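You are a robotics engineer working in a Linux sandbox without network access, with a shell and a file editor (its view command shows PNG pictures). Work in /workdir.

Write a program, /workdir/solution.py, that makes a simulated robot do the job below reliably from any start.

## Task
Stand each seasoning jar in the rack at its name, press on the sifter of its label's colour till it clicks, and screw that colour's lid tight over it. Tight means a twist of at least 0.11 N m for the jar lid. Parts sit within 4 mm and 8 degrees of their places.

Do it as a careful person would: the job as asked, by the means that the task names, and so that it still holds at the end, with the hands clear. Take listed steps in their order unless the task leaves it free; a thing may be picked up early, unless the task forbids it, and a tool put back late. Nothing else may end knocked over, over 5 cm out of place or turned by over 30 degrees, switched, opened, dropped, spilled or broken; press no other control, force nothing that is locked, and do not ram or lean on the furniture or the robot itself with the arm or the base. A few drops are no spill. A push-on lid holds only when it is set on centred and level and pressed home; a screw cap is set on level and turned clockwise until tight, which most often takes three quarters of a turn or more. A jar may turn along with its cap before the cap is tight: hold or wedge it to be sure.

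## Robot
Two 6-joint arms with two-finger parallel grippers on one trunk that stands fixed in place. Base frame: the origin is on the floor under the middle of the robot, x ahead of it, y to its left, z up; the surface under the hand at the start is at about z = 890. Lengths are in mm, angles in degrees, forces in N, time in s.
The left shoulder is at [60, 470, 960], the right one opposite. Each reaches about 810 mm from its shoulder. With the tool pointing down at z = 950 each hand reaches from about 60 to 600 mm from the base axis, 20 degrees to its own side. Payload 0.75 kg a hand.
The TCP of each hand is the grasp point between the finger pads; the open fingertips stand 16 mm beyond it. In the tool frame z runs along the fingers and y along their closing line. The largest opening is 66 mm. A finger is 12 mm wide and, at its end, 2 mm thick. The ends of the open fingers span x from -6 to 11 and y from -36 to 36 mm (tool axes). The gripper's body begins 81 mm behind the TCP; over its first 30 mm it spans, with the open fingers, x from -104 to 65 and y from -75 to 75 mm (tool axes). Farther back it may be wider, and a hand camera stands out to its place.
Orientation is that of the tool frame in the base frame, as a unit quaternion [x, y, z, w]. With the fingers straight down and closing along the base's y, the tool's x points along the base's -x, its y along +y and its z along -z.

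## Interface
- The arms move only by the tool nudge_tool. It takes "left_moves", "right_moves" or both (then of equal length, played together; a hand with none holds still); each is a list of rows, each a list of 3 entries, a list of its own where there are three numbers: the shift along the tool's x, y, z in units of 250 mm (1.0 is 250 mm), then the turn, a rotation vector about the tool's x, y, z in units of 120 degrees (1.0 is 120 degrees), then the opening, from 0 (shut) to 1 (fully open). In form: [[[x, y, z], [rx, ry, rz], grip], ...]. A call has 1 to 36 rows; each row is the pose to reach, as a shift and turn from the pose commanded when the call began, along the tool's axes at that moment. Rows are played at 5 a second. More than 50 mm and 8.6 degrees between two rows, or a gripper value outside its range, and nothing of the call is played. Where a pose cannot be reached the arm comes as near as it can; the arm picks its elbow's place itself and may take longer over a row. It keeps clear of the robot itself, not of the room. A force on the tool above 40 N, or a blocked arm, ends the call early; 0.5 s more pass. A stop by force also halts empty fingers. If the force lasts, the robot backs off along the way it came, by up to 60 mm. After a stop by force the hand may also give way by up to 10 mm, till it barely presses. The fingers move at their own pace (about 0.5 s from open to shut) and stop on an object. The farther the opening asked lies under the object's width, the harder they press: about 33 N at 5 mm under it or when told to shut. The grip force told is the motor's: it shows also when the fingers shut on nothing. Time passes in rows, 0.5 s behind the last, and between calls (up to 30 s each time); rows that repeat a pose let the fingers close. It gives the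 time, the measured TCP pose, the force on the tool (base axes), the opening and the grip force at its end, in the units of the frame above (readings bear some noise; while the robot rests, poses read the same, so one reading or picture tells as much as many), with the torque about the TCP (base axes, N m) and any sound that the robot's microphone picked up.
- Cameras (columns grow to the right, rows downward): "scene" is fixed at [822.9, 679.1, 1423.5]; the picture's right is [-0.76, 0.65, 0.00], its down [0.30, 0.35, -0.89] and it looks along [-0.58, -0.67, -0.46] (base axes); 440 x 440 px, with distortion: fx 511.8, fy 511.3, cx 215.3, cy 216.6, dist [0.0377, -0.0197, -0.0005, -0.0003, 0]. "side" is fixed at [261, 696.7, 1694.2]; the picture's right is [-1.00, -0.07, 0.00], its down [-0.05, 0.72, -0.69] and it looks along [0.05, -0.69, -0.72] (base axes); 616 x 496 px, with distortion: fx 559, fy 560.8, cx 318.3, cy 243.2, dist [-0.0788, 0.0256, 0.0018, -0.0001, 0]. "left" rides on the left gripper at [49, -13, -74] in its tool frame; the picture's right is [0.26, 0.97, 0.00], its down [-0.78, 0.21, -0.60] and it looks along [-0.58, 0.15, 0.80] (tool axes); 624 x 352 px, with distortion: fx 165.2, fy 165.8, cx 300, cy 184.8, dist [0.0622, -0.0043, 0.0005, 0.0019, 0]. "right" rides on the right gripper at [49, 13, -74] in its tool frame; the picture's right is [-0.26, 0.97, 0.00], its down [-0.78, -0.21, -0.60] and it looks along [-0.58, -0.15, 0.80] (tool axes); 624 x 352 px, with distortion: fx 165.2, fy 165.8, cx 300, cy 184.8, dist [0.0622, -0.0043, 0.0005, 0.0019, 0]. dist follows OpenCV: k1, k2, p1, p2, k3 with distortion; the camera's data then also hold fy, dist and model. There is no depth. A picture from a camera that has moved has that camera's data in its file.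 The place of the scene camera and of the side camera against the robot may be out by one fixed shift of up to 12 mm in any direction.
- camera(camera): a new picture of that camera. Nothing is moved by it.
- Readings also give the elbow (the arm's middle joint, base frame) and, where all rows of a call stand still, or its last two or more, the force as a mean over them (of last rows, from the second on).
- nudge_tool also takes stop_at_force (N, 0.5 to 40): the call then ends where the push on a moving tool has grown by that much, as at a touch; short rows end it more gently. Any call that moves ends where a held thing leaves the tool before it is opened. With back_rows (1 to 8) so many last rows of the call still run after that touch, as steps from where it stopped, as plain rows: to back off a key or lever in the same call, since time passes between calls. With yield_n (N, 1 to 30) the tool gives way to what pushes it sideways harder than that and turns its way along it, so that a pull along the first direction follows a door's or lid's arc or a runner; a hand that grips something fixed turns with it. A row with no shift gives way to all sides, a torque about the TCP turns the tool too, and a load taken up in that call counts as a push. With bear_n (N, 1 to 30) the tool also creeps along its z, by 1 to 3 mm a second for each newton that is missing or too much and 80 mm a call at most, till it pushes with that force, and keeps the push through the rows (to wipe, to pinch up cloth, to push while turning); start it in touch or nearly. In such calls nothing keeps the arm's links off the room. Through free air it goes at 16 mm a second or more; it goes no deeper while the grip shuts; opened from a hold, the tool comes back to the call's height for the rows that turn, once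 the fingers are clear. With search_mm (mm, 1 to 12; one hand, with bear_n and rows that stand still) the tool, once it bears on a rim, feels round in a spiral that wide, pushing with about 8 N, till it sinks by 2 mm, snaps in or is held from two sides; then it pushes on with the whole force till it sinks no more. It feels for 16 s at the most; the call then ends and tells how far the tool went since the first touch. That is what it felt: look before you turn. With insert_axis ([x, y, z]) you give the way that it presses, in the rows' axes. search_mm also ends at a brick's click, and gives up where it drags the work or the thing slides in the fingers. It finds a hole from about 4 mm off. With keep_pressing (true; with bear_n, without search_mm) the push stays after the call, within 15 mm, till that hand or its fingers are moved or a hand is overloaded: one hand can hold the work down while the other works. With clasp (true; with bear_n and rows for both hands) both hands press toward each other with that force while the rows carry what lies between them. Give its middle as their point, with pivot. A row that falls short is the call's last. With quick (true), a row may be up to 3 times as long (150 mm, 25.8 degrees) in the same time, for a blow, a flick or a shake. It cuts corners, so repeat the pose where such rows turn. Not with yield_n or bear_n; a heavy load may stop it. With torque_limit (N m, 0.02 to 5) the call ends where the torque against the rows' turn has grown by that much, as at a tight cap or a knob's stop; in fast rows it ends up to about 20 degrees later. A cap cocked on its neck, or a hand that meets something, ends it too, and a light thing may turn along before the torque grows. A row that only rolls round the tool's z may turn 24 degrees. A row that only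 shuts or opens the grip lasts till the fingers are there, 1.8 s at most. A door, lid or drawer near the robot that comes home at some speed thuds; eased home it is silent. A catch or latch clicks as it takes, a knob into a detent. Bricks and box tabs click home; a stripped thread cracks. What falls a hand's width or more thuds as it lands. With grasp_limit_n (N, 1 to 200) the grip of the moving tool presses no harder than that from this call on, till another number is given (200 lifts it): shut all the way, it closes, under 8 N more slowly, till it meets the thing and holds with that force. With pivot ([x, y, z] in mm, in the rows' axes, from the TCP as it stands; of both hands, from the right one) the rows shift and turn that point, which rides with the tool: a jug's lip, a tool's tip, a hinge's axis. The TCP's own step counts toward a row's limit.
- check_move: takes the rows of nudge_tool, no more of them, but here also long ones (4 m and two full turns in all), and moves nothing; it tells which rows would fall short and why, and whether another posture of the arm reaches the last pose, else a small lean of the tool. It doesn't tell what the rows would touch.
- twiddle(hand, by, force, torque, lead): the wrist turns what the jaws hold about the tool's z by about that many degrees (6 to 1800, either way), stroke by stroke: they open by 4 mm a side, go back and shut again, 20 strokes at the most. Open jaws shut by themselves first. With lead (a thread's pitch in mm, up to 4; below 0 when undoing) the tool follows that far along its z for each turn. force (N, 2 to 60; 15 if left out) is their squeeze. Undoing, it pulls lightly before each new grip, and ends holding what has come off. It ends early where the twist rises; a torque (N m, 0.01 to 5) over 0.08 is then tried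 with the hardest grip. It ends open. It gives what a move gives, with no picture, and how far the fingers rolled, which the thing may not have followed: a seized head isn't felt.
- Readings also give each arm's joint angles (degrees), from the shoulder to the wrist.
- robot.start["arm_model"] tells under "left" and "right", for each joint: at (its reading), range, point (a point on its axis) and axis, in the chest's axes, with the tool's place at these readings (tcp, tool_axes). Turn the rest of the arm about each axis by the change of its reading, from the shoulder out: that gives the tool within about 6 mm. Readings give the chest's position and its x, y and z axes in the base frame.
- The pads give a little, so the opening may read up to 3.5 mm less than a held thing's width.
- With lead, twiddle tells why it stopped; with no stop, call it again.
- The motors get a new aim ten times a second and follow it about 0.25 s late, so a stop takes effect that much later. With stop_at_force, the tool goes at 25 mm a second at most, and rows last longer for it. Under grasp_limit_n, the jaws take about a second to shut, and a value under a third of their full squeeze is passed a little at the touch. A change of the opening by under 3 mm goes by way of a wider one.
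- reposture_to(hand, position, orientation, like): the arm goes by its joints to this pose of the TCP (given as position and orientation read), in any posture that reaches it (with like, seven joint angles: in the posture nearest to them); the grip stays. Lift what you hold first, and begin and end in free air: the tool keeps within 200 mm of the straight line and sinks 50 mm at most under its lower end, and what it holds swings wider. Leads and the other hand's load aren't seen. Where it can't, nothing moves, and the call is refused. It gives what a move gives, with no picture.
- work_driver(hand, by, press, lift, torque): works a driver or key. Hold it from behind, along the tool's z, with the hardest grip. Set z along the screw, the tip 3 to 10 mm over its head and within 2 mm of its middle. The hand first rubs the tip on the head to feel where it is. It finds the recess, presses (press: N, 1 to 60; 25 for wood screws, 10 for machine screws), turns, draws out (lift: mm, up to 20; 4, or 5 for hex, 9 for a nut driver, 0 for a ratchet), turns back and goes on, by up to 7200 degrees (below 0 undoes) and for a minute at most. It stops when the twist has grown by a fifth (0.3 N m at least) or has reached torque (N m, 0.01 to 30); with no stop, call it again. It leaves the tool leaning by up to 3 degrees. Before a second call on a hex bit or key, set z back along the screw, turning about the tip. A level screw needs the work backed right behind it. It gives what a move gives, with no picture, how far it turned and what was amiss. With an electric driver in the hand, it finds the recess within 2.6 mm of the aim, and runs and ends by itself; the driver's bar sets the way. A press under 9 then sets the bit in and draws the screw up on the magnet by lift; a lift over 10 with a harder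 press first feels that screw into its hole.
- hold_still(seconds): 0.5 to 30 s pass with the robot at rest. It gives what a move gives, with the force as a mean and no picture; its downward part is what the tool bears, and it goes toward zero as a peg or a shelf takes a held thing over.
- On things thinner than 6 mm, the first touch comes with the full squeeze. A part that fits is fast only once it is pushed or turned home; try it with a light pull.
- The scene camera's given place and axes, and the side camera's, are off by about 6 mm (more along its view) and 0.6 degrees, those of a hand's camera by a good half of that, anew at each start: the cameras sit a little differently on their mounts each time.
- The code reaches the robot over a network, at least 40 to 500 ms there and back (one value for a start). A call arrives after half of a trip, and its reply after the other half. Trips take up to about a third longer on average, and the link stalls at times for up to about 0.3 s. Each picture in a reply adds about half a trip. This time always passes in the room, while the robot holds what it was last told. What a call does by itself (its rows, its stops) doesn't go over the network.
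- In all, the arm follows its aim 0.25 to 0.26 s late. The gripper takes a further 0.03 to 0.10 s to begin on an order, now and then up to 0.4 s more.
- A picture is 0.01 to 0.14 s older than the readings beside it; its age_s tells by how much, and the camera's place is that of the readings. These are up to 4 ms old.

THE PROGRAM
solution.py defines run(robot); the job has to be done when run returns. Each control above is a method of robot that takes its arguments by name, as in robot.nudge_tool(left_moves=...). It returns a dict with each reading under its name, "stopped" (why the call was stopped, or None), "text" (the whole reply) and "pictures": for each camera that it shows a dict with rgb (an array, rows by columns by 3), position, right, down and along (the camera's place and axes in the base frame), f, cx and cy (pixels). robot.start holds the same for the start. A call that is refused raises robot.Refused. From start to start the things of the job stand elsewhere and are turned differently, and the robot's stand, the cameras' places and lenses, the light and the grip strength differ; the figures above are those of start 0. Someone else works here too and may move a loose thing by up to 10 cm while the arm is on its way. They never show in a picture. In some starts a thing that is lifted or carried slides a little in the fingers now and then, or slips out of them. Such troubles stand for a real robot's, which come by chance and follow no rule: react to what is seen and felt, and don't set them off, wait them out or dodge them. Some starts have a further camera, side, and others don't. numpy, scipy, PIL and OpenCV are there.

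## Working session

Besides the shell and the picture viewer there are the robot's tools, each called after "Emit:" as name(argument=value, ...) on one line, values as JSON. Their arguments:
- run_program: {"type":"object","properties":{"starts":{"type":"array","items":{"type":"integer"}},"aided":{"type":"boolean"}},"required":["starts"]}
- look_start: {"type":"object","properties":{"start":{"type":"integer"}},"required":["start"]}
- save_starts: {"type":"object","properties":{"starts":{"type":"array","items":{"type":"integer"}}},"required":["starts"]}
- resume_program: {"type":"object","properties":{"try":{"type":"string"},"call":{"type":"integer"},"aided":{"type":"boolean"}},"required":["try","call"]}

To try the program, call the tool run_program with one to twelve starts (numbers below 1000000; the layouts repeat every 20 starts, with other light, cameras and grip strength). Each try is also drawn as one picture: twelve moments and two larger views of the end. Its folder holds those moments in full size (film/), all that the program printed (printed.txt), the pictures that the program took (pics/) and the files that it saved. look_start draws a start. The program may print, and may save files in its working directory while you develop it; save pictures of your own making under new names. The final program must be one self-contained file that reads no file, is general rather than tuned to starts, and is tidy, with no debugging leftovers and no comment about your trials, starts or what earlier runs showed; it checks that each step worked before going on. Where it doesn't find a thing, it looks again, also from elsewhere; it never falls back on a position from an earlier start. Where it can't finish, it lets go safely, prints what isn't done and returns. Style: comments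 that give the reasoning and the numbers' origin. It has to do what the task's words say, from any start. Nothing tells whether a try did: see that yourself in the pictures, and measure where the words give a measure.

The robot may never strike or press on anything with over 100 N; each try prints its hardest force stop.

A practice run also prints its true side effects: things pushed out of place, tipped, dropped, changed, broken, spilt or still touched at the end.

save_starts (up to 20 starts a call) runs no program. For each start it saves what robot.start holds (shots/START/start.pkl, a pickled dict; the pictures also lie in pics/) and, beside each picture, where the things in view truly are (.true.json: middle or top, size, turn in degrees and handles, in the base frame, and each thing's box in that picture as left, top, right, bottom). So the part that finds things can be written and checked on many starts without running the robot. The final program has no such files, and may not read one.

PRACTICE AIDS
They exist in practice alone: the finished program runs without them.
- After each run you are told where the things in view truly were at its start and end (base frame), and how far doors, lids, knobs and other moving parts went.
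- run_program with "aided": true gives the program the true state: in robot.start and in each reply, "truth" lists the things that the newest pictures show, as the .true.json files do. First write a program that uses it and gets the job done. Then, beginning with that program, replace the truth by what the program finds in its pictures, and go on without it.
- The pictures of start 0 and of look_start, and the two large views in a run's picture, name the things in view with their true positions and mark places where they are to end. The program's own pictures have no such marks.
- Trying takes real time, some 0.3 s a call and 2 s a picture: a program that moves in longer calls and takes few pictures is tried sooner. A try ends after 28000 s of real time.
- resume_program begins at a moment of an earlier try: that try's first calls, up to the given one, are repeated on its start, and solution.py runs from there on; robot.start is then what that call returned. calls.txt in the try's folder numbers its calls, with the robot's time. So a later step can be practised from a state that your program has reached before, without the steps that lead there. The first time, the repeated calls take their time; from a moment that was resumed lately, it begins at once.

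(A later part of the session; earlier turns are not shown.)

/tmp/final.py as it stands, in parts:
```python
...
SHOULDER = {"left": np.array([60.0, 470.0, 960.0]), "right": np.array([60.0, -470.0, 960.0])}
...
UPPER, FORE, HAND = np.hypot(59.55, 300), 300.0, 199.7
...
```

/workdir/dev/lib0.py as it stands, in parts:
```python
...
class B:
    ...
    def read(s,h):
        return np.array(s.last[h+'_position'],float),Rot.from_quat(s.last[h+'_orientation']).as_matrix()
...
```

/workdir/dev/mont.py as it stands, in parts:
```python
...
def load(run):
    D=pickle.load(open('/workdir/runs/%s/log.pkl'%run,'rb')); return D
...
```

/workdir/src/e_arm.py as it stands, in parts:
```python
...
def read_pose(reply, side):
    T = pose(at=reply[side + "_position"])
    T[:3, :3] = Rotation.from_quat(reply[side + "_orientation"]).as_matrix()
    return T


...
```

```bash
cd /workdir && cat dev/rec.py dev/trace.py dev/replay.py dev/rp.py dev/ed.py dev/align.py dev/exp_settle.py; ls runs; ls runs/013_start122
```

```text
import pickle as _pk, time as _tm
np.set_printoptions(precision=2,suppress=True,linewidth=200)
RESUME=None
def _unpack(c):
    c=dict(c); c['pictures']={k:dict(p,rgb=cv2.imdecode(p['png'],1)) for k,p in c.get('pictures',{}).items()}; return c
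class Rec:
    def __init__(s,r):
        s.r=r; s.wall={}; s.log=[]; s.old=[]; s.last_truth=None
        if RESUME:
            D=_pk.load(open('/workdir/runs/%s/log.pkl'%RESUME[0],'rb')); s.start=D['start']; s.old=D['log'][:RESUME[1]]
        else: s.start=r.start
        s.Refused=r.Refused; s.note(s.start)
    def note(s,r): s.last_truth=r.get('truth',s.last_truth)
    def __getattr__(s,name):
        def call(**kw):
            if len(s.log)<len(s.old):
                e=s.old[len(s.log)]; assert e[0]==name,(len(s.log),e[0],name); s.log.append(e); r=_unpack(e[2]); s.note(r)
                if len(s.log)==len(s.old): print('---- live')
                return r
            t0=_tm.time(); r=getattr(s.r,name)(**kw); s.note(r); s.wall[name]=s.wall.get(name,0)+np.array([1,_tm.time()-t0,len(kw.get('left_moves',kw.get('right_moves',[])))])
            c=dict(r); c['pictures']={k:dict({a:b for a,b in p.items() if a!='rgb'},png=cv2.imencode('.png',p['rgb'])[1]) for k,p in r.get('pictures',{}).items()}
            s.log.append((name,kw,c)); return r
        return call
    def save(s,**kw): print('wall',s.wall); _pk.dump(dict(start=s.start,log=s.log,**kw),open('log.pkl','wb'))
NAMES={'chil':'red','sesa':'yellow','seaw':'green','sea ':'blue'}
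def world(truth):
    T=[]; n={'jar lid':0,'jar sifter':0}
    for t in truth:
        if t['name']=='seasoning rack': T.append(Rack(list(HUES),standing(t['centre'],t['yaw']*DEG)))
        elif t['name'] in n:
            T.append((Lid if 'lid' in t['name'] else Sifter)(list(HUES)[n[t['name']]],standing(t['centre']))); n[t['name']]+=1
        elif t['name'].endswith(' jar'): T.append(Jar(NAMES[t['name'][:4]],standing(t['centre'],t['yaw']*DEG)))
    return T
def brief(T): return '(%.1f %.1f %.1f y%.1f t%.1f)'%(*T[:3,3],yaw_of(T)/DEG,tilt_of(T)/DEG)
_run=run; _TR=[]; _R=[None]
def _t(*a): _TR.append('%d '%len(_R[0].log)+' '.join(str(x) for x in a))
def _tru(t):
    if not _R[0].last_truth: return ''
    n={'Jar':{'red':'chilli','yellow':'sesame','green':'seaweed','blue':'sea salt','seasoning':''}[t.colour]+' jar','Lid':'jar lid','Sifter':'jar sifter','Rack':'seasoning rack'}[type(t).__name__]
    c=carry(t.world(),np.array([0,0,t.height/2])); L=[u for u in _R[0].last_truth if u['name']==n]
    if not L: return '-'
    u=min(L,key=lambda u:np.linalg.norm(c-u['centre'])); return 'e-t %s z%s y%s t%s'%((c-u['centre']).round(1),u['centre'][2],u['yaw'],u.get('tilt'))
def _nm(x): return x.side if isinstance(x,Arm) else str(x) if isinstance(x,(Thing,str)) else ''
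def _wrap(cls,name,before=None,after=None):
    f=getattr(cls,name)
    def g(s,*a,**k):
        if before: before(s,*a,**k)
        try: r=f(s,*a,**k)
        except Trouble as e:
            if name in('rack_jar','press_sifter','screw_lid','free_hands'): _t('!!TROUBLE',name,e); print(len(_R[0].log),end=' ')
            raise
        if after: after(s,r,*a,**k)
        return r
    g.__name__=name; setattr(cls,name,g)
for _n in ('rack_jar','press_sifter','screw_lid'):
    _wrap(Job,_n,lambda s,*a,_n=_n:_t('=====',_n,*a,'time',max(x.reply['time'] for x in s.arms)))
for _n in ('pick','set_down','release','line_up','put_aside','tighten','look_at','lose'):
    _wrap(Job,_n,lambda s,*a,_n=_n:_t('--',_n,*[_nm(x) for x in a]))
_wrap(Job,'free_hands')
_wrap(Job,'plan',None,lambda s,r,*a:_t('plan',r[0].side,'lean',round(180-tilt_of(r[1])/DEG),'turn',round(yaw_of(r[2])/DEG),'spot',None if r[3] is None else brief(r[3])))
_wrap(Job,'plan_strokes',None,lambda s,r,*a:_t('strokes',r[0].side,'lean',round(180-tilt_of(r[1])/DEG),'stroke',round(r[2]/DEG)))
_wrap(Bench,'look',None,lambda s,r,a:_t('look',a.side[0],' '.join('%s%s%d/%d'%(t.colour[0],type(t).__name__[0],t.seen*10,t.shown*10) for t in s.things() if t.shown>.15),*(['|',brief(a.load.world()),_tru(a.load)] if a.load else [])))
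_wrap(Job,'check',None,lambda s,r,a,p,d:a.load or _t('   at',brief(p.world()),_tru(p),'pinch',carry(inv(p.world())@a.tool.world(),np.array(PINCH,float)).round(1)))
_wrap(Job,'confirm',None,lambda s,r,a,p:_t('   placed',p.local[:3,3].round(1),brief(p.world()),_tru(p)))
_wrap(Arm,'settle',None,lambda s,r,*a:_t('settle %.1f'%r,'stretch %d'%s.stretch(s.tool.world())))
_wrap(Arm,'dip',None,lambda s,r,*a,**k:_t('dip %.1f'%a[0],brief(s.load.world()),_tru(s.load),'F',s.reply[s.side+'_ft_force']))
_wrap(Arm,'grip',None,lambda s,r,*a,**k:a[0]==0 and _t('shut',s.fingers.gap,s.reply[s.side+'_grasp_force']))
_wrap(Arm,'take',None,lambda s,r,p:(p.get('heard') or p.get('stopped')) and _t('*',p.get('heard'),p.get('stopped'),'gap',s.fingers.gap))
if hasattr(Job,'note_stroke'): Job.note_stroke=lambda s,a,lid,turned:_t('stroke %.0f'%(turned/DEG),'M',a.reply[a.side+'_moment'],'F',a.reply[a.side+'_ft_force'],'wind',(a.wind_up()/DEG).round(1),'z %.1f'%lid.local[2,3],_tru(lid),'rack',_tru(s.rack))
def run(robot):
    r=_R[0]=robot if hasattr(robot,'old') and type(robot).__name__=='Replay' else Rec(robot); t0=_tm.process_time()
    try: _run(r)
    finally:
        print('cpu %d'%(_tm.process_time()-t0))
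        if type(r).__name__!='Replay': open('trace.txt','w').write('\n'.join(_TR)+'\n'); r.save()
exec(open('/workdir/dev/core.py').read())
class End(Exception): pass
class Replay:
    class Refused(Exception): pass
    def __init__(s,run):
        D=pickle.load(open('/workdir/runs/%s/log.pkl'%run,'rb')); s.start=D['start']; s.old=D['log']; s.n=0; s.last_truth=s.start.get('truth'); s.log=[]; s.arms={}; s.last=None; s.slips=0
        _i=Arm.__init__
        def init(a,*x): _i(a,*x); s.arms[a.side]=a
        Arm.__init__=init
    def pop(s):
        if s.n>=len(s.old): raise End()
        e=s.old[s.n]; s.n+=1; s.log.append(e)
        c=dict(e[2]); c['pictures']={k:dict(p,rgb=cv2.imdecode(p['png'],1)) for k,p in c.get('pictures',{}).items()}
        s.last_truth=c.get('truth',s.last_truth)
        if e[0]!='camera': s.last=c
        return c
    def __getattr__(s,name):
        def call(**kw):
            if s.n>=len(s.old): raise End()
            while name=='camera' and s.old[s.n][0]!=name:
                k=s.old[s.n][1]; s.slips+=1; s.arms['left' if 'left_moves' in k else 'right'].take(s.pop())
                if s.n>=len(s.old): raise End()
            if s.old[s.n][0]!=name:
                s.slips+=1
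                if s.slips>400: print('lost'); raise End()
                return dict(s.last,heard=None)
            if name=='camera' and s.old[s.n][1]['camera']!=kw['camera']: print('diverged',s.n); raise End()
            return s.pop()
        return call
LAY=pickle.load(open('/workdir/dev/lay.pkl','rb'))
# replay a run with its own solution.py; exec this, add hooks, then call go()
import sys,pickle; argv=sys.argv[1:]; RUN=argv[0]
exec(compile(open('/workdir/runs/%s/solution.py'%RUN).read(),'sol','exec'))
_s=open('/workdir/dev/core.py').read(); exec(_s[_s.index('def tcp'):])
_s=open('/workdir/dev/replay.py').read(); exec(_s[_s.index('class End'):])
r=Replay(RUN)
def go():
    try: run(r)
    except End: pass
def sub(path,a,b):
    path='/workdir/src/'+path if '/' not in path else path
    s=open(path).read(); assert s.count(a)==1,(path,a[:60],s.count(a)); open(path,'w').write(s.replace(a,b))
def between(path,a,b,new):
    path='/workdir/src/'+path if '/' not in path else path
    s=open(path).read(); assert s.count(a)==1,(path,a,s.count(a)); i=s.index(a); j=s.index(b,i+1) if b else len(s); open(path,'w').write(s[:i]+new+s[j:])
import sys; __name__='x'; runs=sys.argv[1:]
exec(open('/workdir/dev/aims.py').read())
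rows={}
for run in runs:
    D=pickle.load(open('runs/%s/log.pkl'%run,'rb')); L=D['log']; step=None; last=None
    def truth(n):
        d={}
        for e in L[:n]:
            if 'truth' in e[2]: t=e[2]['truth']
        return t
    for l in open('runs/%s/trace.txt'%run):
        w=l.split()
        if w[1]=='=====': step,col=w[2],w[3]
        if w[1]=='look': last=int(w[0]); side={'l':'left','r':'right'}[w[2]]; ll=l
        if w[1]=='dip' and last:
            T=truth(last); jn={'red':'chilli','yellow':'sesame','green':'seaweed','blue':'sea salt'}[col]+' jar'
            jar=[t for t in T if t['name']==jn]; last=None
            if not jar: continue
            j=np.array(jar[0]['centre'])
            if step=='rack_jar':
                rk=[t for t in D['start']['truth']+T if t['name']=='seasoning rack'][-1]; R=standing(rk['centre'],rk['yaw']*DEG)
                S=[carry(R,np.array([(k-1.5)*72,8.25,0])) for k in range(4)]; g=min(S,key=lambda s:np.linalg.norm((s-j)[:2])); p=j
            else:
                P=[np.array(t['centre']) for t in T if t['name']==('jar lid' if step=='screw_lid' else 'jar sifter')]
                p=min(P,key=lambda s:np.linalg.norm((s-j)[:2])); g=j
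            rad=(g-SHOULDER[side])[:2]; rad/=np.linalg.norm(rad); d=(p-g)[:2]
            e=(d@rad,(rad[0]*d[1]-rad[1]*d[0])*(1 if side=='left' else -1))
            if np.hypot(*e)<6: rows.setdefault(step,[]).append(e); 
            if step=='press_sifter': print(run[-3:],side[0],col,w[0],'rad %.1f tan %.1f'%e,'->',l.split('z')[-1].split(' F')[0])
for k,v in rows.items(): print(k,len(v),np.mean(v,0),np.std(v,0))
np.set_printoptions(precision=2,suppress=True,linewidth=200)
def run(robot):
    global SCATTER
    import pickle
    sc=Scene(); arm=Arm(robot,'left',sc); rng=np.random.default_rng(2)
    base=tool_pose((420,10,1050),-50*DEG,30*DEG); arm.go(base)
    body=Frame(arm.tool,inv(base)@pose(at=base[:3,3]+(0,0,-50)))
    tol=spreads((.5,.5,2.5),(1.2,1.2,1)); _give=give; _step=Arm.step; calls=[0]; _play=Arm.play
    def play(s,*a,**k): calls[0]+=1; return _play(s,*a,**k)
    Arm.play=play
    def miss(goal):
        now=body.world(); return np.append(goal[:3,3]-now[:3,3],turn_of(goal@inv(now)))
    def stepper(k,ease,rate=.7):
        def step(self,change):
            q=self.joints.read+change; sag,band=give(q)
            aim=q+sag+np.where(change!=0,np.sign(change)*band*k,ease*self.wind_up())
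            count=1+int(np.abs(aim-self.aim).max()/(rate*DEG))
            return list(np.linspace(self.aim,aim,count+1)[1:])+[aim]
        return step
    def A(goal):
        global SCATTER
        SCATTER=np.array([.1,.2,.2,.08,.08,.12])*DEG; Arm.step=_step; return arm.settle(body,goal,tol)
    def B(goal):
        global SCATTER
        SCATTER=np.array([.12,.25,.25,.15,.2,.15])*DEG; Arm.step=stepper(np.array([1,1,.5,.5,.3,.7]),1); return arm.settle(body,goal,tol)
    def solve(goal):
        now=body.world(); J=adjoint(pose(at=-now[:3,3]))@arm.joints.motion()/tol[:,None]; m=miss(goal)/tol
        return np.linalg.solve(J.T@J+np.eye(6)/(2*DEG)**2,J.T@m),np.abs(m).max()
    def C(goal):
        b=np.array([.3,1.,.8,.3,.35,.4])*DEG
        for k in range(7):
            ch,m=solve(goal)
            if m<1 or k==6: return m
            aim=arm.joints.read+give(arm.joints.read)[0]+ch if k==0 else arm.aim+ch/k**.7
            arm.play([aim+a*b for a in(2,-1.6,1.2,-.8,.4,0,0)],free=False)
    def D(goal):
        for k in range(7):
            ch,m=solve(goal)
            if m<1 or k==6: return m
            band=give(arm.joints.read)[1]; w=arm.wind_up(); aim=arm.aim+ch
            for j in (0,1):
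                if abs(ch[j])>.05*DEG: aim[j]+=np.sign(ch[j])*band[j]*.8-w[j]
            arm.play(list(np.linspace(arm.aim,aim,3)[1:])+[aim])
    R={}
    for t in range(14):
        for name,f in (('A',A),('B',B),('C',C),('D',D)):
            goal=pose(at=base[:3,3]+(0,0,-50)+rng.uniform(-8,8,3)*(1,1,.3))
            arm.go(raised(goal,14)@inv(body.local),goal@inv(body.local),pace=10); calls[0]=0; m0=miss(goal)
            m=f(goal); n=calls[0]; before=body.world()
            Arm.step=_step if t%2 else stepper(1,1,.35)
            arm.dip(8); want=arm.shoulder_arc(before,body.world()[2,3]-before[2,3]); d=(body.world()-want)[:3,3]
            R.setdefault(name,[]).append([n,m,d[0]*.62-d[1]*.78,d[0]*.78+d[1]*.62,before[2,3]-body.world()[2,3],t%2,np.hypot(*m0[:2])])
    for k,v in R.items():
        v=np.array(v); print(k,'steps %.1f fail %d'%(v[:,0].mean(),(v[:,1]>1).sum()),'worst %.1f'%v[:,1].max(),'first miss %.1f'%v[:,6].mean(),*['| dip%d'%i+' mean %s std %s'%(v[v[:,5]==i,2:5].mean(0),v[v[:,5]==i,2:5].std(0)) for i in(0,1)])
    pickle.dump(R,open('settle.pkl','wb'))
002_start6
003_start0
004_start0
005_start5
005_start6
006_start1
006_start2
007_start0
008_start0
009_start0
010_start0
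011_start0
012_start100
012_start101
012_start102
012_start103
012_start104
012_start105
013_start120
013_start121
013_start122
013_start123
013_start125
013_start126
014_start120
014_start125
014_start126
015_start120
015_start123
015_start126
calls.txt
film
film.png
log.pkl
pics
printed.txt
solution.py
trace.txt
```

```bash
cd /workdir && cat runs/013_start122/printed.txt | head -40; grep -n "left the" runs/013_start122/trace.txt | head; wc -l runs/013_start122/trace.txt; sed -n 1,60p runs/013_start120/trace.txt
```

```text
41 rack_jar blue: the fingers missed the blue jar
54 rack_jar blue: the fingers missed the blue jar
68 rack_jar blue: the blue jar left the fingers
108 rack_jar blue: it was not found
148 rack_jar blue: it was not found
Not done: the blue jar is not in the rack; any later step on it is left out.
157 rack_jar green: the fingers missed the green jar
166 rack_jar green: the fingers missed the green jar
211 rack_jar yellow: the yellow jar is not where it was thought to be
218 rack_jar yellow: the yellow jar is not where it was thought to be
225 rack_jar yellow: the yellow jar is not where it was thought to be
230 rack_jar yellow: the yellow jar is not where it was thought to be
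248 rack_jar yellow: the yellow jar left the fingers
Not done: the yellow jar is not in the rack; any later step on it is left out.
335 rack_jar red: the seasoning rack is not where it was thought to be
351 rack_jar red: the red jar has been moved
503 press_sifter red: the red sifter does not click
525 press_sifter red: the left arm was stopped: stopped in row 1 (left hand): the force on the tool passed its limit at 40 N (the readings are from after the stop); the commanded pose is now the measured one
534 press_sifter red: the left arm was stopped: stopped in row 2 (left hand): the force on the tool passed its limit at 40 N (the readings are from after the stop); the commanded pose is now the measured one
542 press_sifter red: the left arm was stopped: stopped in row 2 (left hand): the force on the tool passed its limit at 40 N (the readings are from after the stop); the commanded pose is now the measured one
548 press_sifter red: the left arm was stopped: stopped in row 3 (left hand): the force on the tool passed its limit at 42 N (the readings are from after the stop); the commanded pose is now the measured one
Not done: the red jar has no sifter; any later step on it is left out.
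cpu 129
wall {'nudge_tool': array([ 470.  , 1004.91, 2517.  ]), 'camera': array([191. , 224.5,   0. ])}
57:68 * None stopped in row 25 (left hand): the held thing left the tool; the commanded pose is now the measured one gap 0.0
58:68 !!TROUBLE rack_jar the blue jar left the fingers
212:248 !!TROUBLE rack_jar the yellow jar left the fingers
493 runs/013_start122/trace.txt
3 look l sR8/10 rS9/4 rJ5/10
5 look l sR9/7 rJ7/6
7 look l sR9/8 rS10/10 gS10/10 bS8/10
9 look l sR6/5 rS10/5 gS9/10 bS9/6 yJ8/10 yS8/10 bJ6/10
11 look l yJ5/10 yS9/4 bJ4/10
13 look l yS9/8 bJ7/7
15 look l sR9/4 rJ5/10
17 look l 
20 look r sR8/10 rS10/4 bS10/4 yS10/7 bL9/10 yL9/10
22 look r sR9/7 bL10/5 yL9/10
24 look r sR9/8 bS10/9 yS10/10
26 look r sR6/5 rS10/10 gS9/10 bS10/10 yS10/8 bL10/10 yL9/5 rL9/10 gL9/10
28 look r rS10/7 gS10/10 bL10/10 yL9/10 rL9/10 gL9/10
30 look r sR7/8 rS10/6 gS10/5 bL10/10 yL10/6 rL9/10 gL8/10
32 look r sR8/4 bL9/10 yL10/10
34 look r 
34 ===== rack_jar blue time 54.2
34 plan left lean 25 turn 90 spot (321.3 58.7 890.0 y-59.3 t0.0)
34 -- pick left blue jar 
37 look l sR6/2 rS10/5 rJ7/6 bS9/7 yJ7/10 yS9/10 bJ8/10 gJ8/6
37    at (315.8 222.8 890.0 y67.3 t0.0) e-t [7.8 3.8 0. ] z929.0 y67.0 t0 pinch [ -0.8   1.8 112.3]
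37 settle 0.6 stretch 364
39 look l sR4/3 rJ5/5 bS10/2 yJ8/10 yS9/5 bJ8/10
39    at (316.1 223.0 890.0 y67.2 t0.0) e-t [8.1 4.  0. ] z929.0 y67.0 t0 pinch [-1.3  0.5 69.2]
39 settle 0.9 stretch 335
40 shut 35.4 31.4
42 look l rS9/5 bS9/10 yJ8/10 yS9/4 bJ9/10 gJ8/4 | (317.9 223.1 906.1 y68.0 t1.1) e-t [ 9.   3.4 -1.9] z947.0 y68.0 t1
42 -- set_down left 
44 look l sR6/6 yS10/4 bJ8/10 | (321.2 59.6 903.0 y30.5 t0.4) e-t [ 8.3  2.4 -2. ] z944.0 y31.0 t0
44 settle 0.2 stretch 454
46 look l sR7/6 yS10/5 bJ9/10 | (321.9 58.2 887.7 y30.9 t0.6) e-t [ 8.8  2.9 -2.3] z929.0 y31.0 t1
46 -- release left   
50 look l sR7/8 rS10/10 gS8/6 yS9/3 bJ7/10
50 plan right lean 25 turn 90 spot None
50 -- pick right blue jar 
53 look r sR9/6 bS9/5 yS10/4 bJ0/10
54 look r sR9/6 bS9/5 yS10/8 bJ7/10
54    at (293.6 106.6 890.0 y108.2 t0.0) e-t [8.6 2.6 0. ] z929.0 y18.0 t0 pinch [-53.3 -11.1 116.2]
54 !!TROUBLE rack_jar the blue jar has been moved
54 ===== rack_jar blue time 89.0
54 plan right lean 30 turn -180 spot None
54 -- pick right blue jar 
56 look r sR8/5 rJ0/7 yS10/3 bJ9/10
56    at (293.3 106.2 890.0 y107.3 t0.0) e-t [8.3 2.2 0. ] z929.0 y18.0 t0 pinch [  0.6  -0.2 115.9]
56 settle 0.3 stretch 567
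58 look r sR7/3 rJ3/5 bS10/3 yJ7/10 bJ8/10
58    at (293.2 106.0 890.0 y107.2 t0.0) e-t [8.2 2.  0. ] z929.0 y18.0 t0 pinch [ 1.5 -2.  68.5]
61 settle 0.7 stretch 552
62 shut 35.7 31.8
64 look r sR8/5 bS9/3 bJ8/10 | (292.9 108.4 909.6 y107.9 t0.4) e-t [ 8.7  3.1 -0.4] z949.0 y18.0 t0
64 -- line_up right   seasoning rack
66 look r sR9/8 yS10/10 bJ9/10 yL9/3 | (462.5 -106.7 935.1 y91.1 t0.3) e-t [9.6 3.2 0.1] z974.0 y1.0 t0
73 settle 1.8 stretch 491
74 look r sR9/8 yS10/10 bJ9/10 yL9/3 | (466.5 -108.3 924.2 y90.8 t0.9) e-t [9.1 3.2 0.2] z963.0 y1.0 t1
75 dip 14.2 (466.5 -109.5 910.5 y90.8 t0.4) e-t [ 9.7  2.7 -0.5] z950.0 y1.0 t1 F [-0.8, -0.5, 1.9]
76 look r sR8/8 yS10/10 bJ9/10 yL9/4 | (466.3 -108.9 910.0 y90.9 t0.6) e-t [ 9.7  3.2 -0. ] z949.0 y1.0 t1
78 look r sR8/7 yS10/8 bJ9/10 yL9/4 | (466.3 -108.9 899.9 y90.8 t0.5) e-t [ 9.6  3.3 -0.1] z939.0 y0.0 t1
78 -- release right seasoning rack  
82 look r sR9/7 yS10/10 bJ9/10 yL8/3
82    placed [108.4   8.8  10. ] (466.0 -109.3 900.0 y-89.8 t0.2) e-t [ 9.2  2.7 -0. ] z939.0 y1.0 t0
```

```bash
cd /workdir && sed -n 17,62p runs/013_start122/trace.txt | cut -c1-200; sed -n 190,215p runs/013_start122/trace.txt | cut -c1-200
```

```text
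34 ===== rack_jar blue time 52.8
34 plan left lean 25 turn 90 spot None
34 -- pick left blue jar 
37 look l sR7/3 rJ6/8 yS8/6 bJ7/10 yJ8/6 gJ5/10
37    at (327.4 328.1 890.0 y-2.3 t0.0) e-t [ 4.4 -4.9  0. ] z929.0 y-92.0 t0 pinch [ -0.    3.9 113.7]
37 settle 0.7 stretch 320
39 look l sR5/3 rJ4/5 bJ9/10 yJ9/8 gJ8/5
39    at (327.4 327.8 890.0 y-2.0 t0.0) e-t [ 4.4 -5.2  0. ] z929.0 y-92.0 t0 pinch [ 0.2  2.  69.5]
40 settle 0.7 stretch 290
41 shut 28.6 31.3
41 !!TROUBLE rack_jar the fingers missed the blue jar
43 ===== rack_jar blue time 65.9
43 -- look_at  
45 look l sR6/1 yS9/10 bJ0/10 yJ7/10
45 -- look_at  
47 look l sR6/6 bJ5/10 yJ4/8
47 plan left lean 25 turn -180 spot None
47 -- pick left blue jar 
49 look l sR6/5 rJ5/8 yS10/1 gJ5/10
49    at (320.6 336.2 890.0 y85.0 t0.0) e-t [ 6.6 -3.8  0. ] z929.0 y-94.0 t0 pinch [ -0.3  -0.5 118.2]
49 settle 0.7 stretch 320
51 look l sR5/6 rJ6/4 bJ7/10 yJ4/3 gJ7/8
51    at (319.1 334.3 890.0 y86.0 t0.0) e-t [ 5.1 -5.7  0. ] z929.0 y-94.0 t0 pinch [ 2.2 -2.4 71.5]
53 settle 0.4 stretch 290
54 shut 0.2 24.3
54 !!TROUBLE rack_jar the fingers missed the blue jar
56 ===== rack_jar blue time 86.4
56 -- look_at  
58 look l sR7/1 yS9/10 bJ0/10 yJ6/10
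58 plan left lean 30 turn 0 spot None
58 -- pick left blue jar 
60 look l sR7/4 rJ6/2 bJ9/10 yJ2/1
60    at (305.5 353.8 890.0 y-2.0 t0.0) e-t [ 6.5 -4.2  0. ] z929.0 y-91.0 t0 pinch [ -1.7  -4.1 113.1]
60 settle 0.9 stretch 304
62 look l sR6/2 bJ9/10
62    at (305.9 354.4 890.0 y-1.8 t0.0) e-t [ 6.9 -3.6  0. ] z929.0 y-91.0 t0 pinch [ 0.8 -2.7 68.7]
64 settle 0.8 stretch 271
65 shut 35.4 31.2
67 look l sR7/3 rJ6/2 bJ9/10 | (304.4 351.7 907.4 y1.9 t1.1) e-t [ 8.  -2.9 -1.6] z948.0 y-87.0 t0
67 -- line_up left   seasoning rack
68 * None stopped in row 25 (left hand): the held thing left the tool; the commanded pose is now the measured one gap 0.0
68 !!TROUBLE rack_jar the blue jar left the fingers
68 -- lose blue jar
69 ===== rack_jar blue time 106.4
69 -- look_at  
71 look l sR9/7 gL9/6 rS9/10 gS10/10 bS9/10 yS10/2 bJ2/7
225 -- look_at  
227 look l sR3/4 yS8/10 yJ7/10
227 plan left lean 25 turn 0 spot None
227 -- pick left yellow jar 
229 look l sR7/4 rJ7/3
230 look l sR7/4 rJ7/3
230 !!TROUBLE rack_jar the yellow jar is not where it was thought to be
230 ===== rack_jar yellow time 334.7
230 -- look_at  
232 look l sR3/4 yS8/10 yJ6/10
232 plan left lean 25 turn 0 spot None
232 -- pick left yellow jar 
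234 look l sR7/4 rJ7/6 yJ9/10
234    at (333.0 394.1 890.0 y-37.3 t0.0) e-t [ 6.  -9.9  0. ] z929.0 y-127.0 t0 pinch [  1.2  -1.1 114.6]
234 settle 0.4 stretch 308
236 look l sR6/1 yJ9/10
236    at (332.6 394.7 890.0 y-37.0 t0.0) e-t [ 5.6 -9.3  0. ] z929.0 y-127.0 t0 pinch [ 2.7 -0.5 69.4]
237 settle 0.9 stretch 277
238 shut 30.2 31.3
240 look l sR7/2 rJ7/4 yJ8/10 | (321.0 392.5 905.1 y-38.5 t1.2) e-t [ 7.9 -9.7 -3.9] z948.0 y-127.0 t1
240 -- line_up left   seasoning rack
242 look l sR9/2 gL10/7 rS8/3 gS10/8 bS9/9 bJ1/7 yJ9/10 | (438.0 137.7 937.4 y-93.8 t1.1) e-t [  2.  -12.   -0.6] z977.0 y177.0 t1
248 !!TROUBLE rack_jar the yellow jar left the fingers
248 -- lose yellow jar
249 ===== rack_jar red time 360.1
249 plan left lean 25 turn 90 spot None
```

View /workdir/runs/013_start122/film.png

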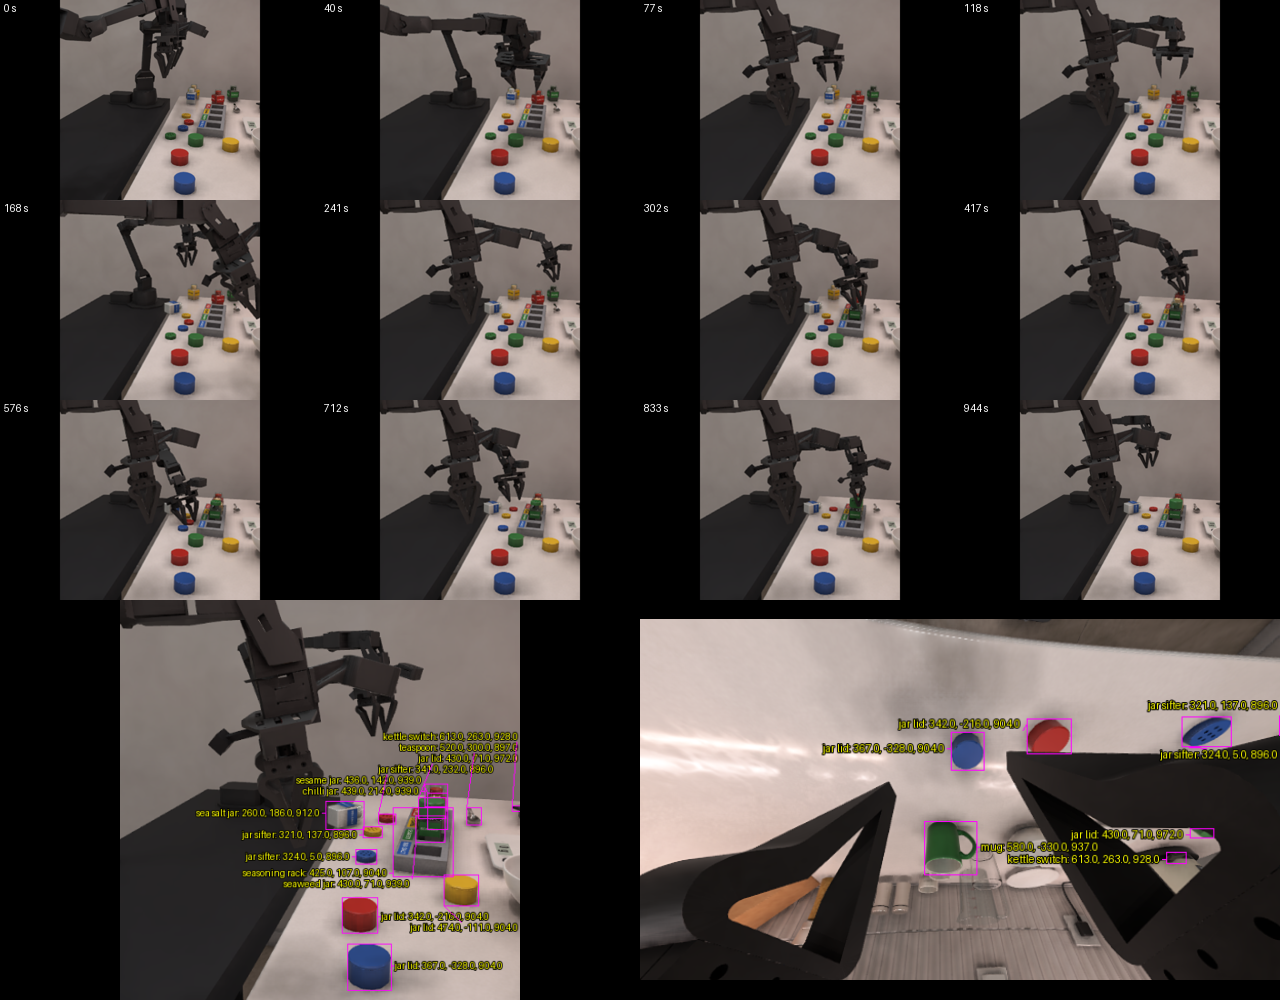

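```bash
cd /workdir && grep -n "press_sifter\|dip\|\* \|TROUBLE\|put_aside" runs/013_start126/trace.txt | sed -n 8,70p | cut -c1-190; echo; awk '$1>=470 && $1<=550' runs/013_start122/trace.txt | cut -c1-210
```

```text
139:258 dip 14.0 (434.5 -23.0 919.7 y-1.4 t0.6) e-t [ 1.2  2.2 -1.3] z960.0 y88.0 t1 F [0.1, 0.3, 2.1]
141:259 !!TROUBLE rack_jar the yellow jar does not go into its pocket
142:259 -- put_aside left
170:309 dip 13.4 (434.4 -22.6 909.6 y-1.4 t1.1) e-t [0.6 2.6 1.6] z947.0 y88.0 t1 F [-5.4, 4.8, -1.8]
195:348 dip 14.6 (437.9 48.7 910.4 y-1.1 t1.4) e-t [ 0.5  2.  -0.7] z950.0 y-92.0 t1 F [-6.6, 6.6, -2.5]
218:377 dip 13.8 (439.9 119.1 914.4 y88.0 t0.2) e-t [-0.2  2.1 -1.6] z955.0 y178.0 t1 F [0.7, 0.2, 1.9]
224:386 dip 14.7 (439.7 121.3 913.7 y88.7 t0.3) e-t [-0.5  3.2 -1.3] z954.0 y178.0 t1 F [-3.2, 4.7, 1.3]
230:393 ===== press_sifter red time 486.8
245:407 dip 9.3 (432.7 -92.7 971.2 y-22.1 t0.6) e-t [ 0.7  5.3 -0.3] z977.0 y34.0 t2 F [-0.1, 0.2, 2.9]
246:408 * snap None gap 34.9
250:413 ===== press_sifter yellow time 519.1
271:441 dip 6.8 (435.8 -23.2 977.7 y-0.7 t0.7) e-t [0.8 1.9 0.2] z983.0 y-75.0 t1 F [-6.1, 8.3, -0.5]
278:465 * snap None gap 34.9
283:478 dip 7.8 (436.7 -21.2 970.3 y-3.8 t3.2) e-t [ 1.6  2.1 -1.2] z977.0 y-82.0 t3 F [-7.0, 8.0, -2.9]
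286:487 * pop None gap 34.9
290:494 !!TROUBLE press_sifter the yellow sifter is not where it was thought to be
291:494 -- put_aside left
293:495 * snap None gap 32.9
300:511 ===== press_sifter yellow time 671.4
321:534 !!TROUBLE press_sifter the fingers missed the yellow sifter
322:536 ===== press_sifter yellow time 719.3
356:589 dip 8.1 (434.6 -21.0 975.4 y-1.0 t0.8) e-t [ 14.6 -12.9 -17.1] z998.0 y-149.0 t92 F [0.4, 0.8, 1.1]
363:602 dip 9.2 (436.6 -22.6 975.8 y-2.1 t0.6) e-t [ 14.6 -12.6 -17.7] z999.0 y-150.0 t92 F [-1.7, 1.8, 0.0]
370:620 dip 7.8 (435.9 -22.8 977.6 y-0.8 t0.9) e-t [ 15.9 -13.8 -17.9] z1001.0 y-148.0 t91 F [1.2, -1.4, 2.7]
375:636 dip 7.2 (437.1 -23.8 977.2 y-2.0 t1.0) e-t [ 15.1 -13.7 -17.3] z1000.0 y-149.0 t91 F [-2.2, 3.1, -0.3]
376:641 !!TROUBLE press_sifter the yellow sifter does not click
377:641 -- put_aside left
384:650 ===== press_sifter yellow time 873.5
392:655 !!TROUBLE press_sifter the yellow sifter is not where it was thought to be
393:656 ===== press_sifter yellow time 882.0
414:679 !!TROUBLE press_sifter the yellow sifter is not where it was thought to be
415:680 ===== press_sifter green time 926.7
436:707 dip 9.1 (440.3 48.2 979.2 y13.1 t0.4) e-t [ 3.3  0.2 -0.3] z985.0 y-103.0 t2 F [1.1, 0.1, 3.2]
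447:732 dip 6.5 (439.2 47.7 977.7 y14.8 t1.5) e-t [4.  0.7 1.2] z982.0 y-103.0 t16 F [-0.2, -0.5, 2.3]
458:765 dip 11.9 (439.9 48.4 974.7 y13.6 t0.8) e-t [4.9 0.4 0.2] z980.0 y-104.0 t15 F [-11.8, 13.9, -3.1]
469:797 dip 6.8 (437.8 50.0 976.2 y13.4 t1.4) e-t [ 5.   1.  -0.3] z982.0 y-104.0 t13 F [0.2, 1.2, -1.4]
470:802 !!TROUBLE press_sifter the green sifter does not click
471:802 -- put_aside left
478:814 ===== press_sifter green time 1096.8
499:846 dip 6.9 (439.5 49.3 977.9 y18.1 t0.4) e-t [ 3.5  0.3 -0.6] z984.0 y-100.0 t2 F [-2.4, 2.4, 1.9]
510:874 dip 7.1 (439.1 49.1 977.5 y17.2 t1.2) e-t [5.1 0.2 1. ] z982.0 y-106.0 t17 F [-9.1, 10.1, -3.8]
517:897 dip 9.9 (439.8 48.1 974.6 y16.8 t2.0) e-t [5.  0.2 0.1] z980.0 y-107.0 t15 F [-13.1, 13.4, -2.7]
528:934 dip 19.2 (439.6 49.9 975.4 y17.0 t0.6) e-t [ 5.5  0.9 -1.1] z982.0 y-107.0 t15 F [-5.7, 6.7, -0.5]
529:939 !!TROUBLE press_sifter the green sifter does not click
530:939 -- put_aside left
537:951 ===== press_sifter green time 1271.5
552:968 dip 9.0 (440.4 46.5 981.9 y7.8 t1.2) e-t [ 4.4  0.6 -0.6] z988.0 y-115.0 t2 F [-1.7, 1.7, 2.4]
563:999 dip 8.2 (440.2 47.4 978.4 y8.6 t1.6) e-t [ 3.1  0.5 -1.1] z985.0 y-114.0 t2 F [1.2, -1.7, 4.5]
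564:1002 * snap None gap 35.3
568:1007 ===== press_sifter blue time 1343.4
589:1039 dip 8.7 (441.0 119.7 977.4 y14.7 t0.7) e-t [ 2.9  0.7 -0.1] z983.0 y-164.0 t1 F [-3.2, 3.3, 1.6]
590:1042 * snap None gap 34.7
609:1063 dip 22.5 (440.3 48.0 967.4 y3.4 t0.6) e-t [ 1.2  2.9 -0.1] z981.0 y160.0 t3 F [2.2, 1.1, 3.9]
648:1110 * None stopped in row 17 (left hand): the torque grew by the amount asked; the commanded pose is now the measured one gap 44.9
654:1117 * None stopped in row 3 (left hand): the torque grew by the amount asked; the commanded pose is now the measured one gap 44.5
671:1134 dip 22.8 (434.1 -96.3 963.8 y13.0 t0.4) e-t [ 3.2  2.8 -0.7] z978.0 y-167.0 t0 F [-3.1, -3.9, -0.5]
710:1175 * None stopped in row 18 (right hand): the torque grew by the amount asked; the commanded pose is now the measured one gap 44.7
716:1183 * None stopped in row 3 (right hand): the torque grew by the amount asked; the commanded pose is now the measured one gap 45.1
755:1239 dip 23.4 (442.3 120.0 966.4 y62.5 t0.7) e-t [ 1.1  2.1 -0.1] z980.0 y128.0 t5 F [-2.8, 3.3, 1.9]
794:1282 * None stopped in row 17 (left hand): the torque grew by the amount asked; the commanded pose is now the measured one gap 45.0
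800:1289 * None stopped in row 3 (left hand): the torque grew by the amount asked; the commanded pose is now the measured one gap 44.7

472 settle 2.2 stretch 451
473 look l sR6/4 gL10/4 rS7/7 rJ9/10 gS4/1 bS10/2 bJ0/7 gJ5/3 | (439.3 206.8 982.8 y-3.3 t0.5) e-t [ 1.3 -7.1  0.3] z988.0 y87.0 t1
474 settle 0.4 stretch 451
475 look l sR6/4 gL10/4 rS6/7 rJ9/10 gS7/1 bS6/2 bJ0/7 gJ4/3 | (440.2 206.2 983.2 y-3.2 t1.1) e-t [ 1.1 -6.8  0.7] z988.0 y87.0 t1
476 dip 9.3 (443.1 206.4 976.8 y-3.3 t0.9) e-t [ 2.  -6.7  0.3] z982.0 y87.0 t1 F [-2.2, 1.5, 2.5]
481 -- line_up left   red jar
483 look l sR7/4 gL10/6 rS7/7 rJ9/10 gS5/2 bS10/3 bJ0/7 gJ2/6 | (440.4 205.7 996.2 y-3.7 t0.6) e-t [ 1.4 -7.3  0.7] z1001.0 y87.0 t2
490 settle 1.5 stretch 450
491 look l sR7/4 gL10/3 rS6/7 rJ9/10 bS8/2 bJ0/7 gJ4/3 | (439.6 206.5 981.7 y-3.7 t0.7) e-t [ 1.5 -7.5  0.2] z987.0 y87.0 t1
496 settle 0.8 stretch 450
497 look l sR6/4 gL10/3 rS6/7 rJ9/10 bS10/2 bJ1/7 gJ4/3 | (440.2 206.7 981.6 y-3.7 t0.9) e-t [ 1.1 -7.3  0.1] z987.0 y87.0 t1
498 dip 7.6 (441.3 206.8 975.6 y-3.4 t0.5) e-t [ 2.3 -7.2  0.1] z981.0 y87.0 t1 F [-0.6, 0.2, 2.9]
503 !!TROUBLE press_sifter the red sifter does not click
503 -- put_aside left
503 -- set_down left 
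505 look l sR4/1 rS9/7 rJ3/7 yS9/6 | (341.4 220.0 903.6 y-3.5 t0.5) e-t [ 2.4 -7.  -0.9] z910.0 y87.0 t2
505 settle 0.6 stretch 340
509 look l sR3/1 rS8/7 rJ2/9 yS9/4 | (340.7 220.5 892.0 y-3.4 t0.6) e-t [ 1.6 -6.6 -0.5] z898.0 y87.0 t1
509 -- release left   
513 look l sR4/2 rS9/10 rJ5/10 bS6/2 yS9/10
514 ===== press_sifter red time 692.8
514 plan left lean 25 turn 100 spot None
514 -- pick left red sifter 
516 look l sR5/2 rS9/10 rJ5/7 gS4/3 yS8/7 bJ0/3
516    at (340.0 220.8 890.0 y-3.4 t0.0) e-t [ 1.  -6.2 -0.5] z896.0 y87.0 t0 pinch [-0.4  1.4 52.8]
516 settle 0.4 stretch 335
518 look l sR2/3 rS9/10 rJ4/10 gS7/2 yS5/1 bJ0/3
518    at (340.3 221.2 890.0 y-3.4 t0.0) e-t [ 1.3 -5.8 -0.5] z896.0 y87.0 t0 pinch [ 2.   0.1 13. ]
524 settle 2.9 stretch 321
525 * None stopped in row 1 (left hand): the force on the tool passed its limit at 40 N (the readings are from after the stop); the commanded pose is now the measured one gap 43.4
525 !!TROUBLE press_sifter the left arm was stopped: stopped in row 1 (left hand): the force on the tool passed its limit at 40 N (the readings are from after the stop); the commanded pose is now the measured o
527 ===== press_sifter red time 710.2
527 plan left lean 25 turn 100 spot None
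527 -- pick left red sifter 
529 look l sR4/2 rS10/10 rJ5/9 gS7/3 yS8/7 bJ0/2
529    at (342.4 225.3 890.0 y-3.4 t0.0) e-t [ 1.4 -6.7 -0.5] z896.0 y87.0 t0 pinch [-1.3 -0.3 55.7]
529 settle 0.5 stretch 336
531 look l sR3/3 rS8/10 rJ5/10 gS8/2 bJ0/3 gJ0/1
531    at (342.7 225.6 890.0 y-3.4 t0.0) e-t [ 1.7 -6.4 -0.5] z896.0 y87.0 t0 pinch [-1.5 -0.  13. ]
534 * None stopped in row 2 (left hand): the force on the tool passed its limit at 40 N (the readings are from after the stop); the commanded pose is now the measured one gap 51.9
534 !!TROUBLE press_sifter the left arm was stopped: stopped in row 2 (left hand): the force on the tool passed its limit at 40 N (the readings are from after the stop); the commanded pose is now the measured o
535 ===== press_sifter red time 721.1
535 plan left lean 25 turn 95 spot None
535 -- pick left red sifter 
537 look l sR4/2 rS9/10 rJ5/10 bS10/1 yS8/10 bJ0/1
537    at (342.5 225.2 890.0 y-3.4 t0.0) e-t [ 1.5 -6.8 -0.5] z896.0 y87.0 t0 pinch [-1.1  1.7 54.6]
537 settle 0.4 stretch 334
539 look l sR3/3 rS9/10 rJ4/10 yS4/2 bJ0/2
539    at (342.4 224.8 890.0 y-3.4 t0.0) e-t [ 1.4 -7.2 -0.5] z896.0 y87.0 t0 pinch [-1.   1.1 13. ]
542 * None stopped in row 2 (left hand): the force on the tool passed its limit at 40 N (the readings are from after the stop); the commanded pose is now the measured one gap 51.9
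542 !!TROUBLE press_sifter the left arm was stopped: stopped in row 2 (left hand): the force on the tool passed its limit at 40 N (the readings are from after the stop); the commanded pose is now the measured o
543 ===== press_sifter red time 732.8
543 plan left lean 25 turn 100 spot None
543 -- pick left red sifter 
545 look l sR4/2 rS9/10 rJ4/10 gS3/3 yS8/7 bJ0/2 gJ0/1
545    at (342.4 225.4 890.0 y-3.4 t0.0) e-t [ 1.4 -6.6 -0.5] z896.0 y87.0 t0 pinch [-1.7  1.6 54.7]
545 settle 0.5 stretch 334
547 look l sR3/3 rS9/10 rJ5/10 gS10/2 bJ0/3 gJ0/1
547    at (342.4 225.0 890.0 y-3.4 t0.0) e-t [ 1.4 -7.  -0.5] z896.0 y87.0 t0 pinch [-1.5  2.2 13. ]
548 * None stopped in row 3 (left hand): the force on the tool passed its limit at 42 N (the readings are from after the stop); the commanded pose is now the measured one gap 51.8
548 !!TROUBLE press_sifter the left arm was stopped: stopped in row 3 (left hand): the force on the tool passed its limit at 42 N (the readings are from after the stop); the commanded pose is now the measured o
549 ===== screw_lid green time 742.2
549 plan left lean 35 turn 110 spot None
549 -- pick left green lid 
```

```bash
cd /workdir && export OMP_NUM_THREADS=1 OPENBLAS_NUM_THREADS=1; python3 dev/align.py 013_start120 013_start121 013_start123 013_start125 013_start126 2>&1 | tail -50
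```

```text
120 r blue 206 rad -1.4 tan 0.1 -> 982.0 y-14.0 t1
120 r green 235 rad -1.4 tan -1.5 -> 980.0 y-4.0 t2
120 l yellow 258 rad 0.0 tan 0.0 -> 981.0 y37.0 t1
120 l red 281 rad 0.0 tan 0.0 -> 982.0 y-76.0 t1
121 r blue 273 rad -1.4 tan 0.1 -> 983.0 y-153.0 t1
121 r green 295 rad -0.7 tan -0.7 -> 982.0 y104.0 t1
121 l yellow 322 rad -1.4 tan 1.5 -> 982.0 y-84.0 t1
123 r blue 254 rad -2.0 tan 0.9 -> 982.0 y157.0 t1
123 r green 289 rad -1.4 tan 0.0 -> 983.0 y-78.0 t4
123 r yellow 315 rad -1.5 tan 1.3 -> 983.0 y-125.0 t1
123 l red 340 rad -2.8 tan 0.0 -> 982.0 y-80.0 t1
125 r blue 196 rad -0.8 tan -0.6 -> 984.0 y72.0 t1
125 l green 228 rad -1.4 tan 0.1 -> 977.0 y-167.0 t2
125 l yellow 269 rad -0.6 tan 0.8 -> 984.0 y-59.0 t2
125 l red 298 rad -1.4 tan 0.3 -> 981.0 y-137.0 t1
126 r red 407 rad -0.7 tan -0.7 -> 977.0 y34.0 t2
126 l yellow 441 rad -2.8 tan -0.4 -> 983.0 y-75.0 t1
126 l yellow 478 rad -3.0 tan 1.0 -> 977.0 y-82.0 t3
126 l yellow 589 rad -36.8 tan 2.5 -> 998.0 y-149.0 t92
126 l yellow 602 rad -37.0 tan 3.8 -> 999.0 y-150.0 t92
126 l yellow 620 rad -36.8 tan 2.4 -> 1001.0 y-148.0 t91
126 l yellow 636 rad -37.0 tan 3.9 -> 1000.0 y-149.0 t91
126 l green 707 rad -3.6 tan 0.5 -> 985.0 y-103.0 t2
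126 l green 732 rad -5.6 tan -1.7 -> 982.0 y-103.0 t16
126 l green 765 rad -5.0 tan 0.4 -> 980.0 y-104.0 t15
126 l green 797 rad -4.8 tan -2.4 -> 982.0 y-104.0 t13
126 l green 846 rad -1.5 tan 1.3 -> 984.0 y-100.0 t2
126 l green 874 rad -2.8 tan -0.2 -> 982.0 y-106.0 t17
126 l green 897 rad -2.8 tan -0.2 -> 980.0 y-107.0 t15
126 l green 934 rad -7.8 tan 0.3 -> 982.0 y-107.0 t15
126 l green 968 rad -2.8 tan -0.2 -> 988.0 y-115.0 t2
126 l green 999 rad -2.9 tan 1.2 -> 985.0 y-114.0 t2
126 l blue 1039 rad -4.2 tan 0.2 -> 983.0 y-164.0 t1
rack_jar 33 [-0.67  0.02] [1.31 0.73]
press_sifter 28 [-2.17  0.04] [1.46 0.9 ]
screw_lid 18 [-1.14 -0.11] [0.92 0.67]
```

```bash
cd /workdir && cat dev/core.py && cat > dev/fm.py <<'E'
import sys,glob; __name__='x'
exec(open('/workdir/dev/core.py').read())
R=[]
for f in glob.glob('runs/01[23]_*/log.pkl'):
    D=pickle.load(open(f,'rb'))
    for n,kw,r in D['log']:
        if n!='nudge_tool' or r['stopped']: continue
        s='left' if 'left_moves' in kw else 'right'; T=read_pose(r,s)
        R.append((np.linalg.norm(T[:3,3]-HAND*T[:3,2]-SHOULDER[s]),np.linalg.norm(r[s+'_ft_force'])))
R=np.array(R)
for a in list(range(260,560,50))+list(range(560,610,8)):
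    m=(R[:,0]>=a)&(R[:,0]<a+(50 if a<560 else 8))
    if m.any(): print(a,m.sum(),np.percentile(R[m,1],[50,95,100]).round(1))
E
python3 dev/fm.py
```

```text
import glob,pickle,time,sys
for f in sorted(glob.glob('/workdir/src/[a-w]_*.py')): exec(compile(open(f).read(),f,'exec'))
np.set_printoptions(precision=2,suppress=True,linewidth=200)
NAMES={'chil':'red','sesa':'yellow','seaw':'green','sea ':'blue'}
def world(truth):
    T=[]; n={'jar lid':0,'jar sifter':0}
    for t in truth:
        if t['name']=='seasoning rack': T.append(Rack(list(HUES),standing(t['centre'],t['yaw']*DEG)))
        elif t['name'] in n:
            T.append((Lid if 'lid' in t['name'] else Sifter)(list(HUES)[n[t['name']]],standing(t['centre']))); n[t['name']]+=1
        elif t['name'].endswith(' jar'): T.append(Jar(NAMES[t['name'][:4]],standing(t['centre'],t['yaw']*DEG)))
    return T
def tcp(r,h):
    T=pose(at=r[h+'_position']); T[:3,:3]=Rotation.from_quat(r[h+'_orientation']).as_matrix(); return T
def draw(view,raw,things,screens,k=2):
    im=cv2.resize(np.ascontiguousarray(raw[...,::-1]),None,fx=k,fy=k,interpolation=cv2.INTER_CUBIC); im=(255*(im/255.)**.8).astype(np.uint8)
    for t in things:
        s=Sight(view,t,screens)
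        if not s.share: continue
        d,ok=s.offsets(np.zeros(6))
        for uv,o,e in zip(view.project(s.points),ok,d):
            x,y=np.round((uv+.5)*k-.5).astype(int); im[y:y+2,x:x+2]=(0,255,0) if o and abs(e)<1 else (255,0,255)
    return im
260 48 [ 4.5 14.9 20.4]
310 159 [ 4.5 22.4 38.1]
360 248 [ 5.9  7.8 14.9]
410 300 [ 5.3 12.6 31.3]
460 303 [ 5.2 11.4 14.8]
510 881 [ 6.4 15.  20.5]
560 283 [ 8.4 17.8 20. ]
568 242 [ 9.9 17.4 20.5]
576 587 [11.4 18.4 21.9]
584 187 [12.9 19.5 21.4]
592 72 [15.1 21.9 22.5]
600 99 [ 9.7 19.  28.4]
```

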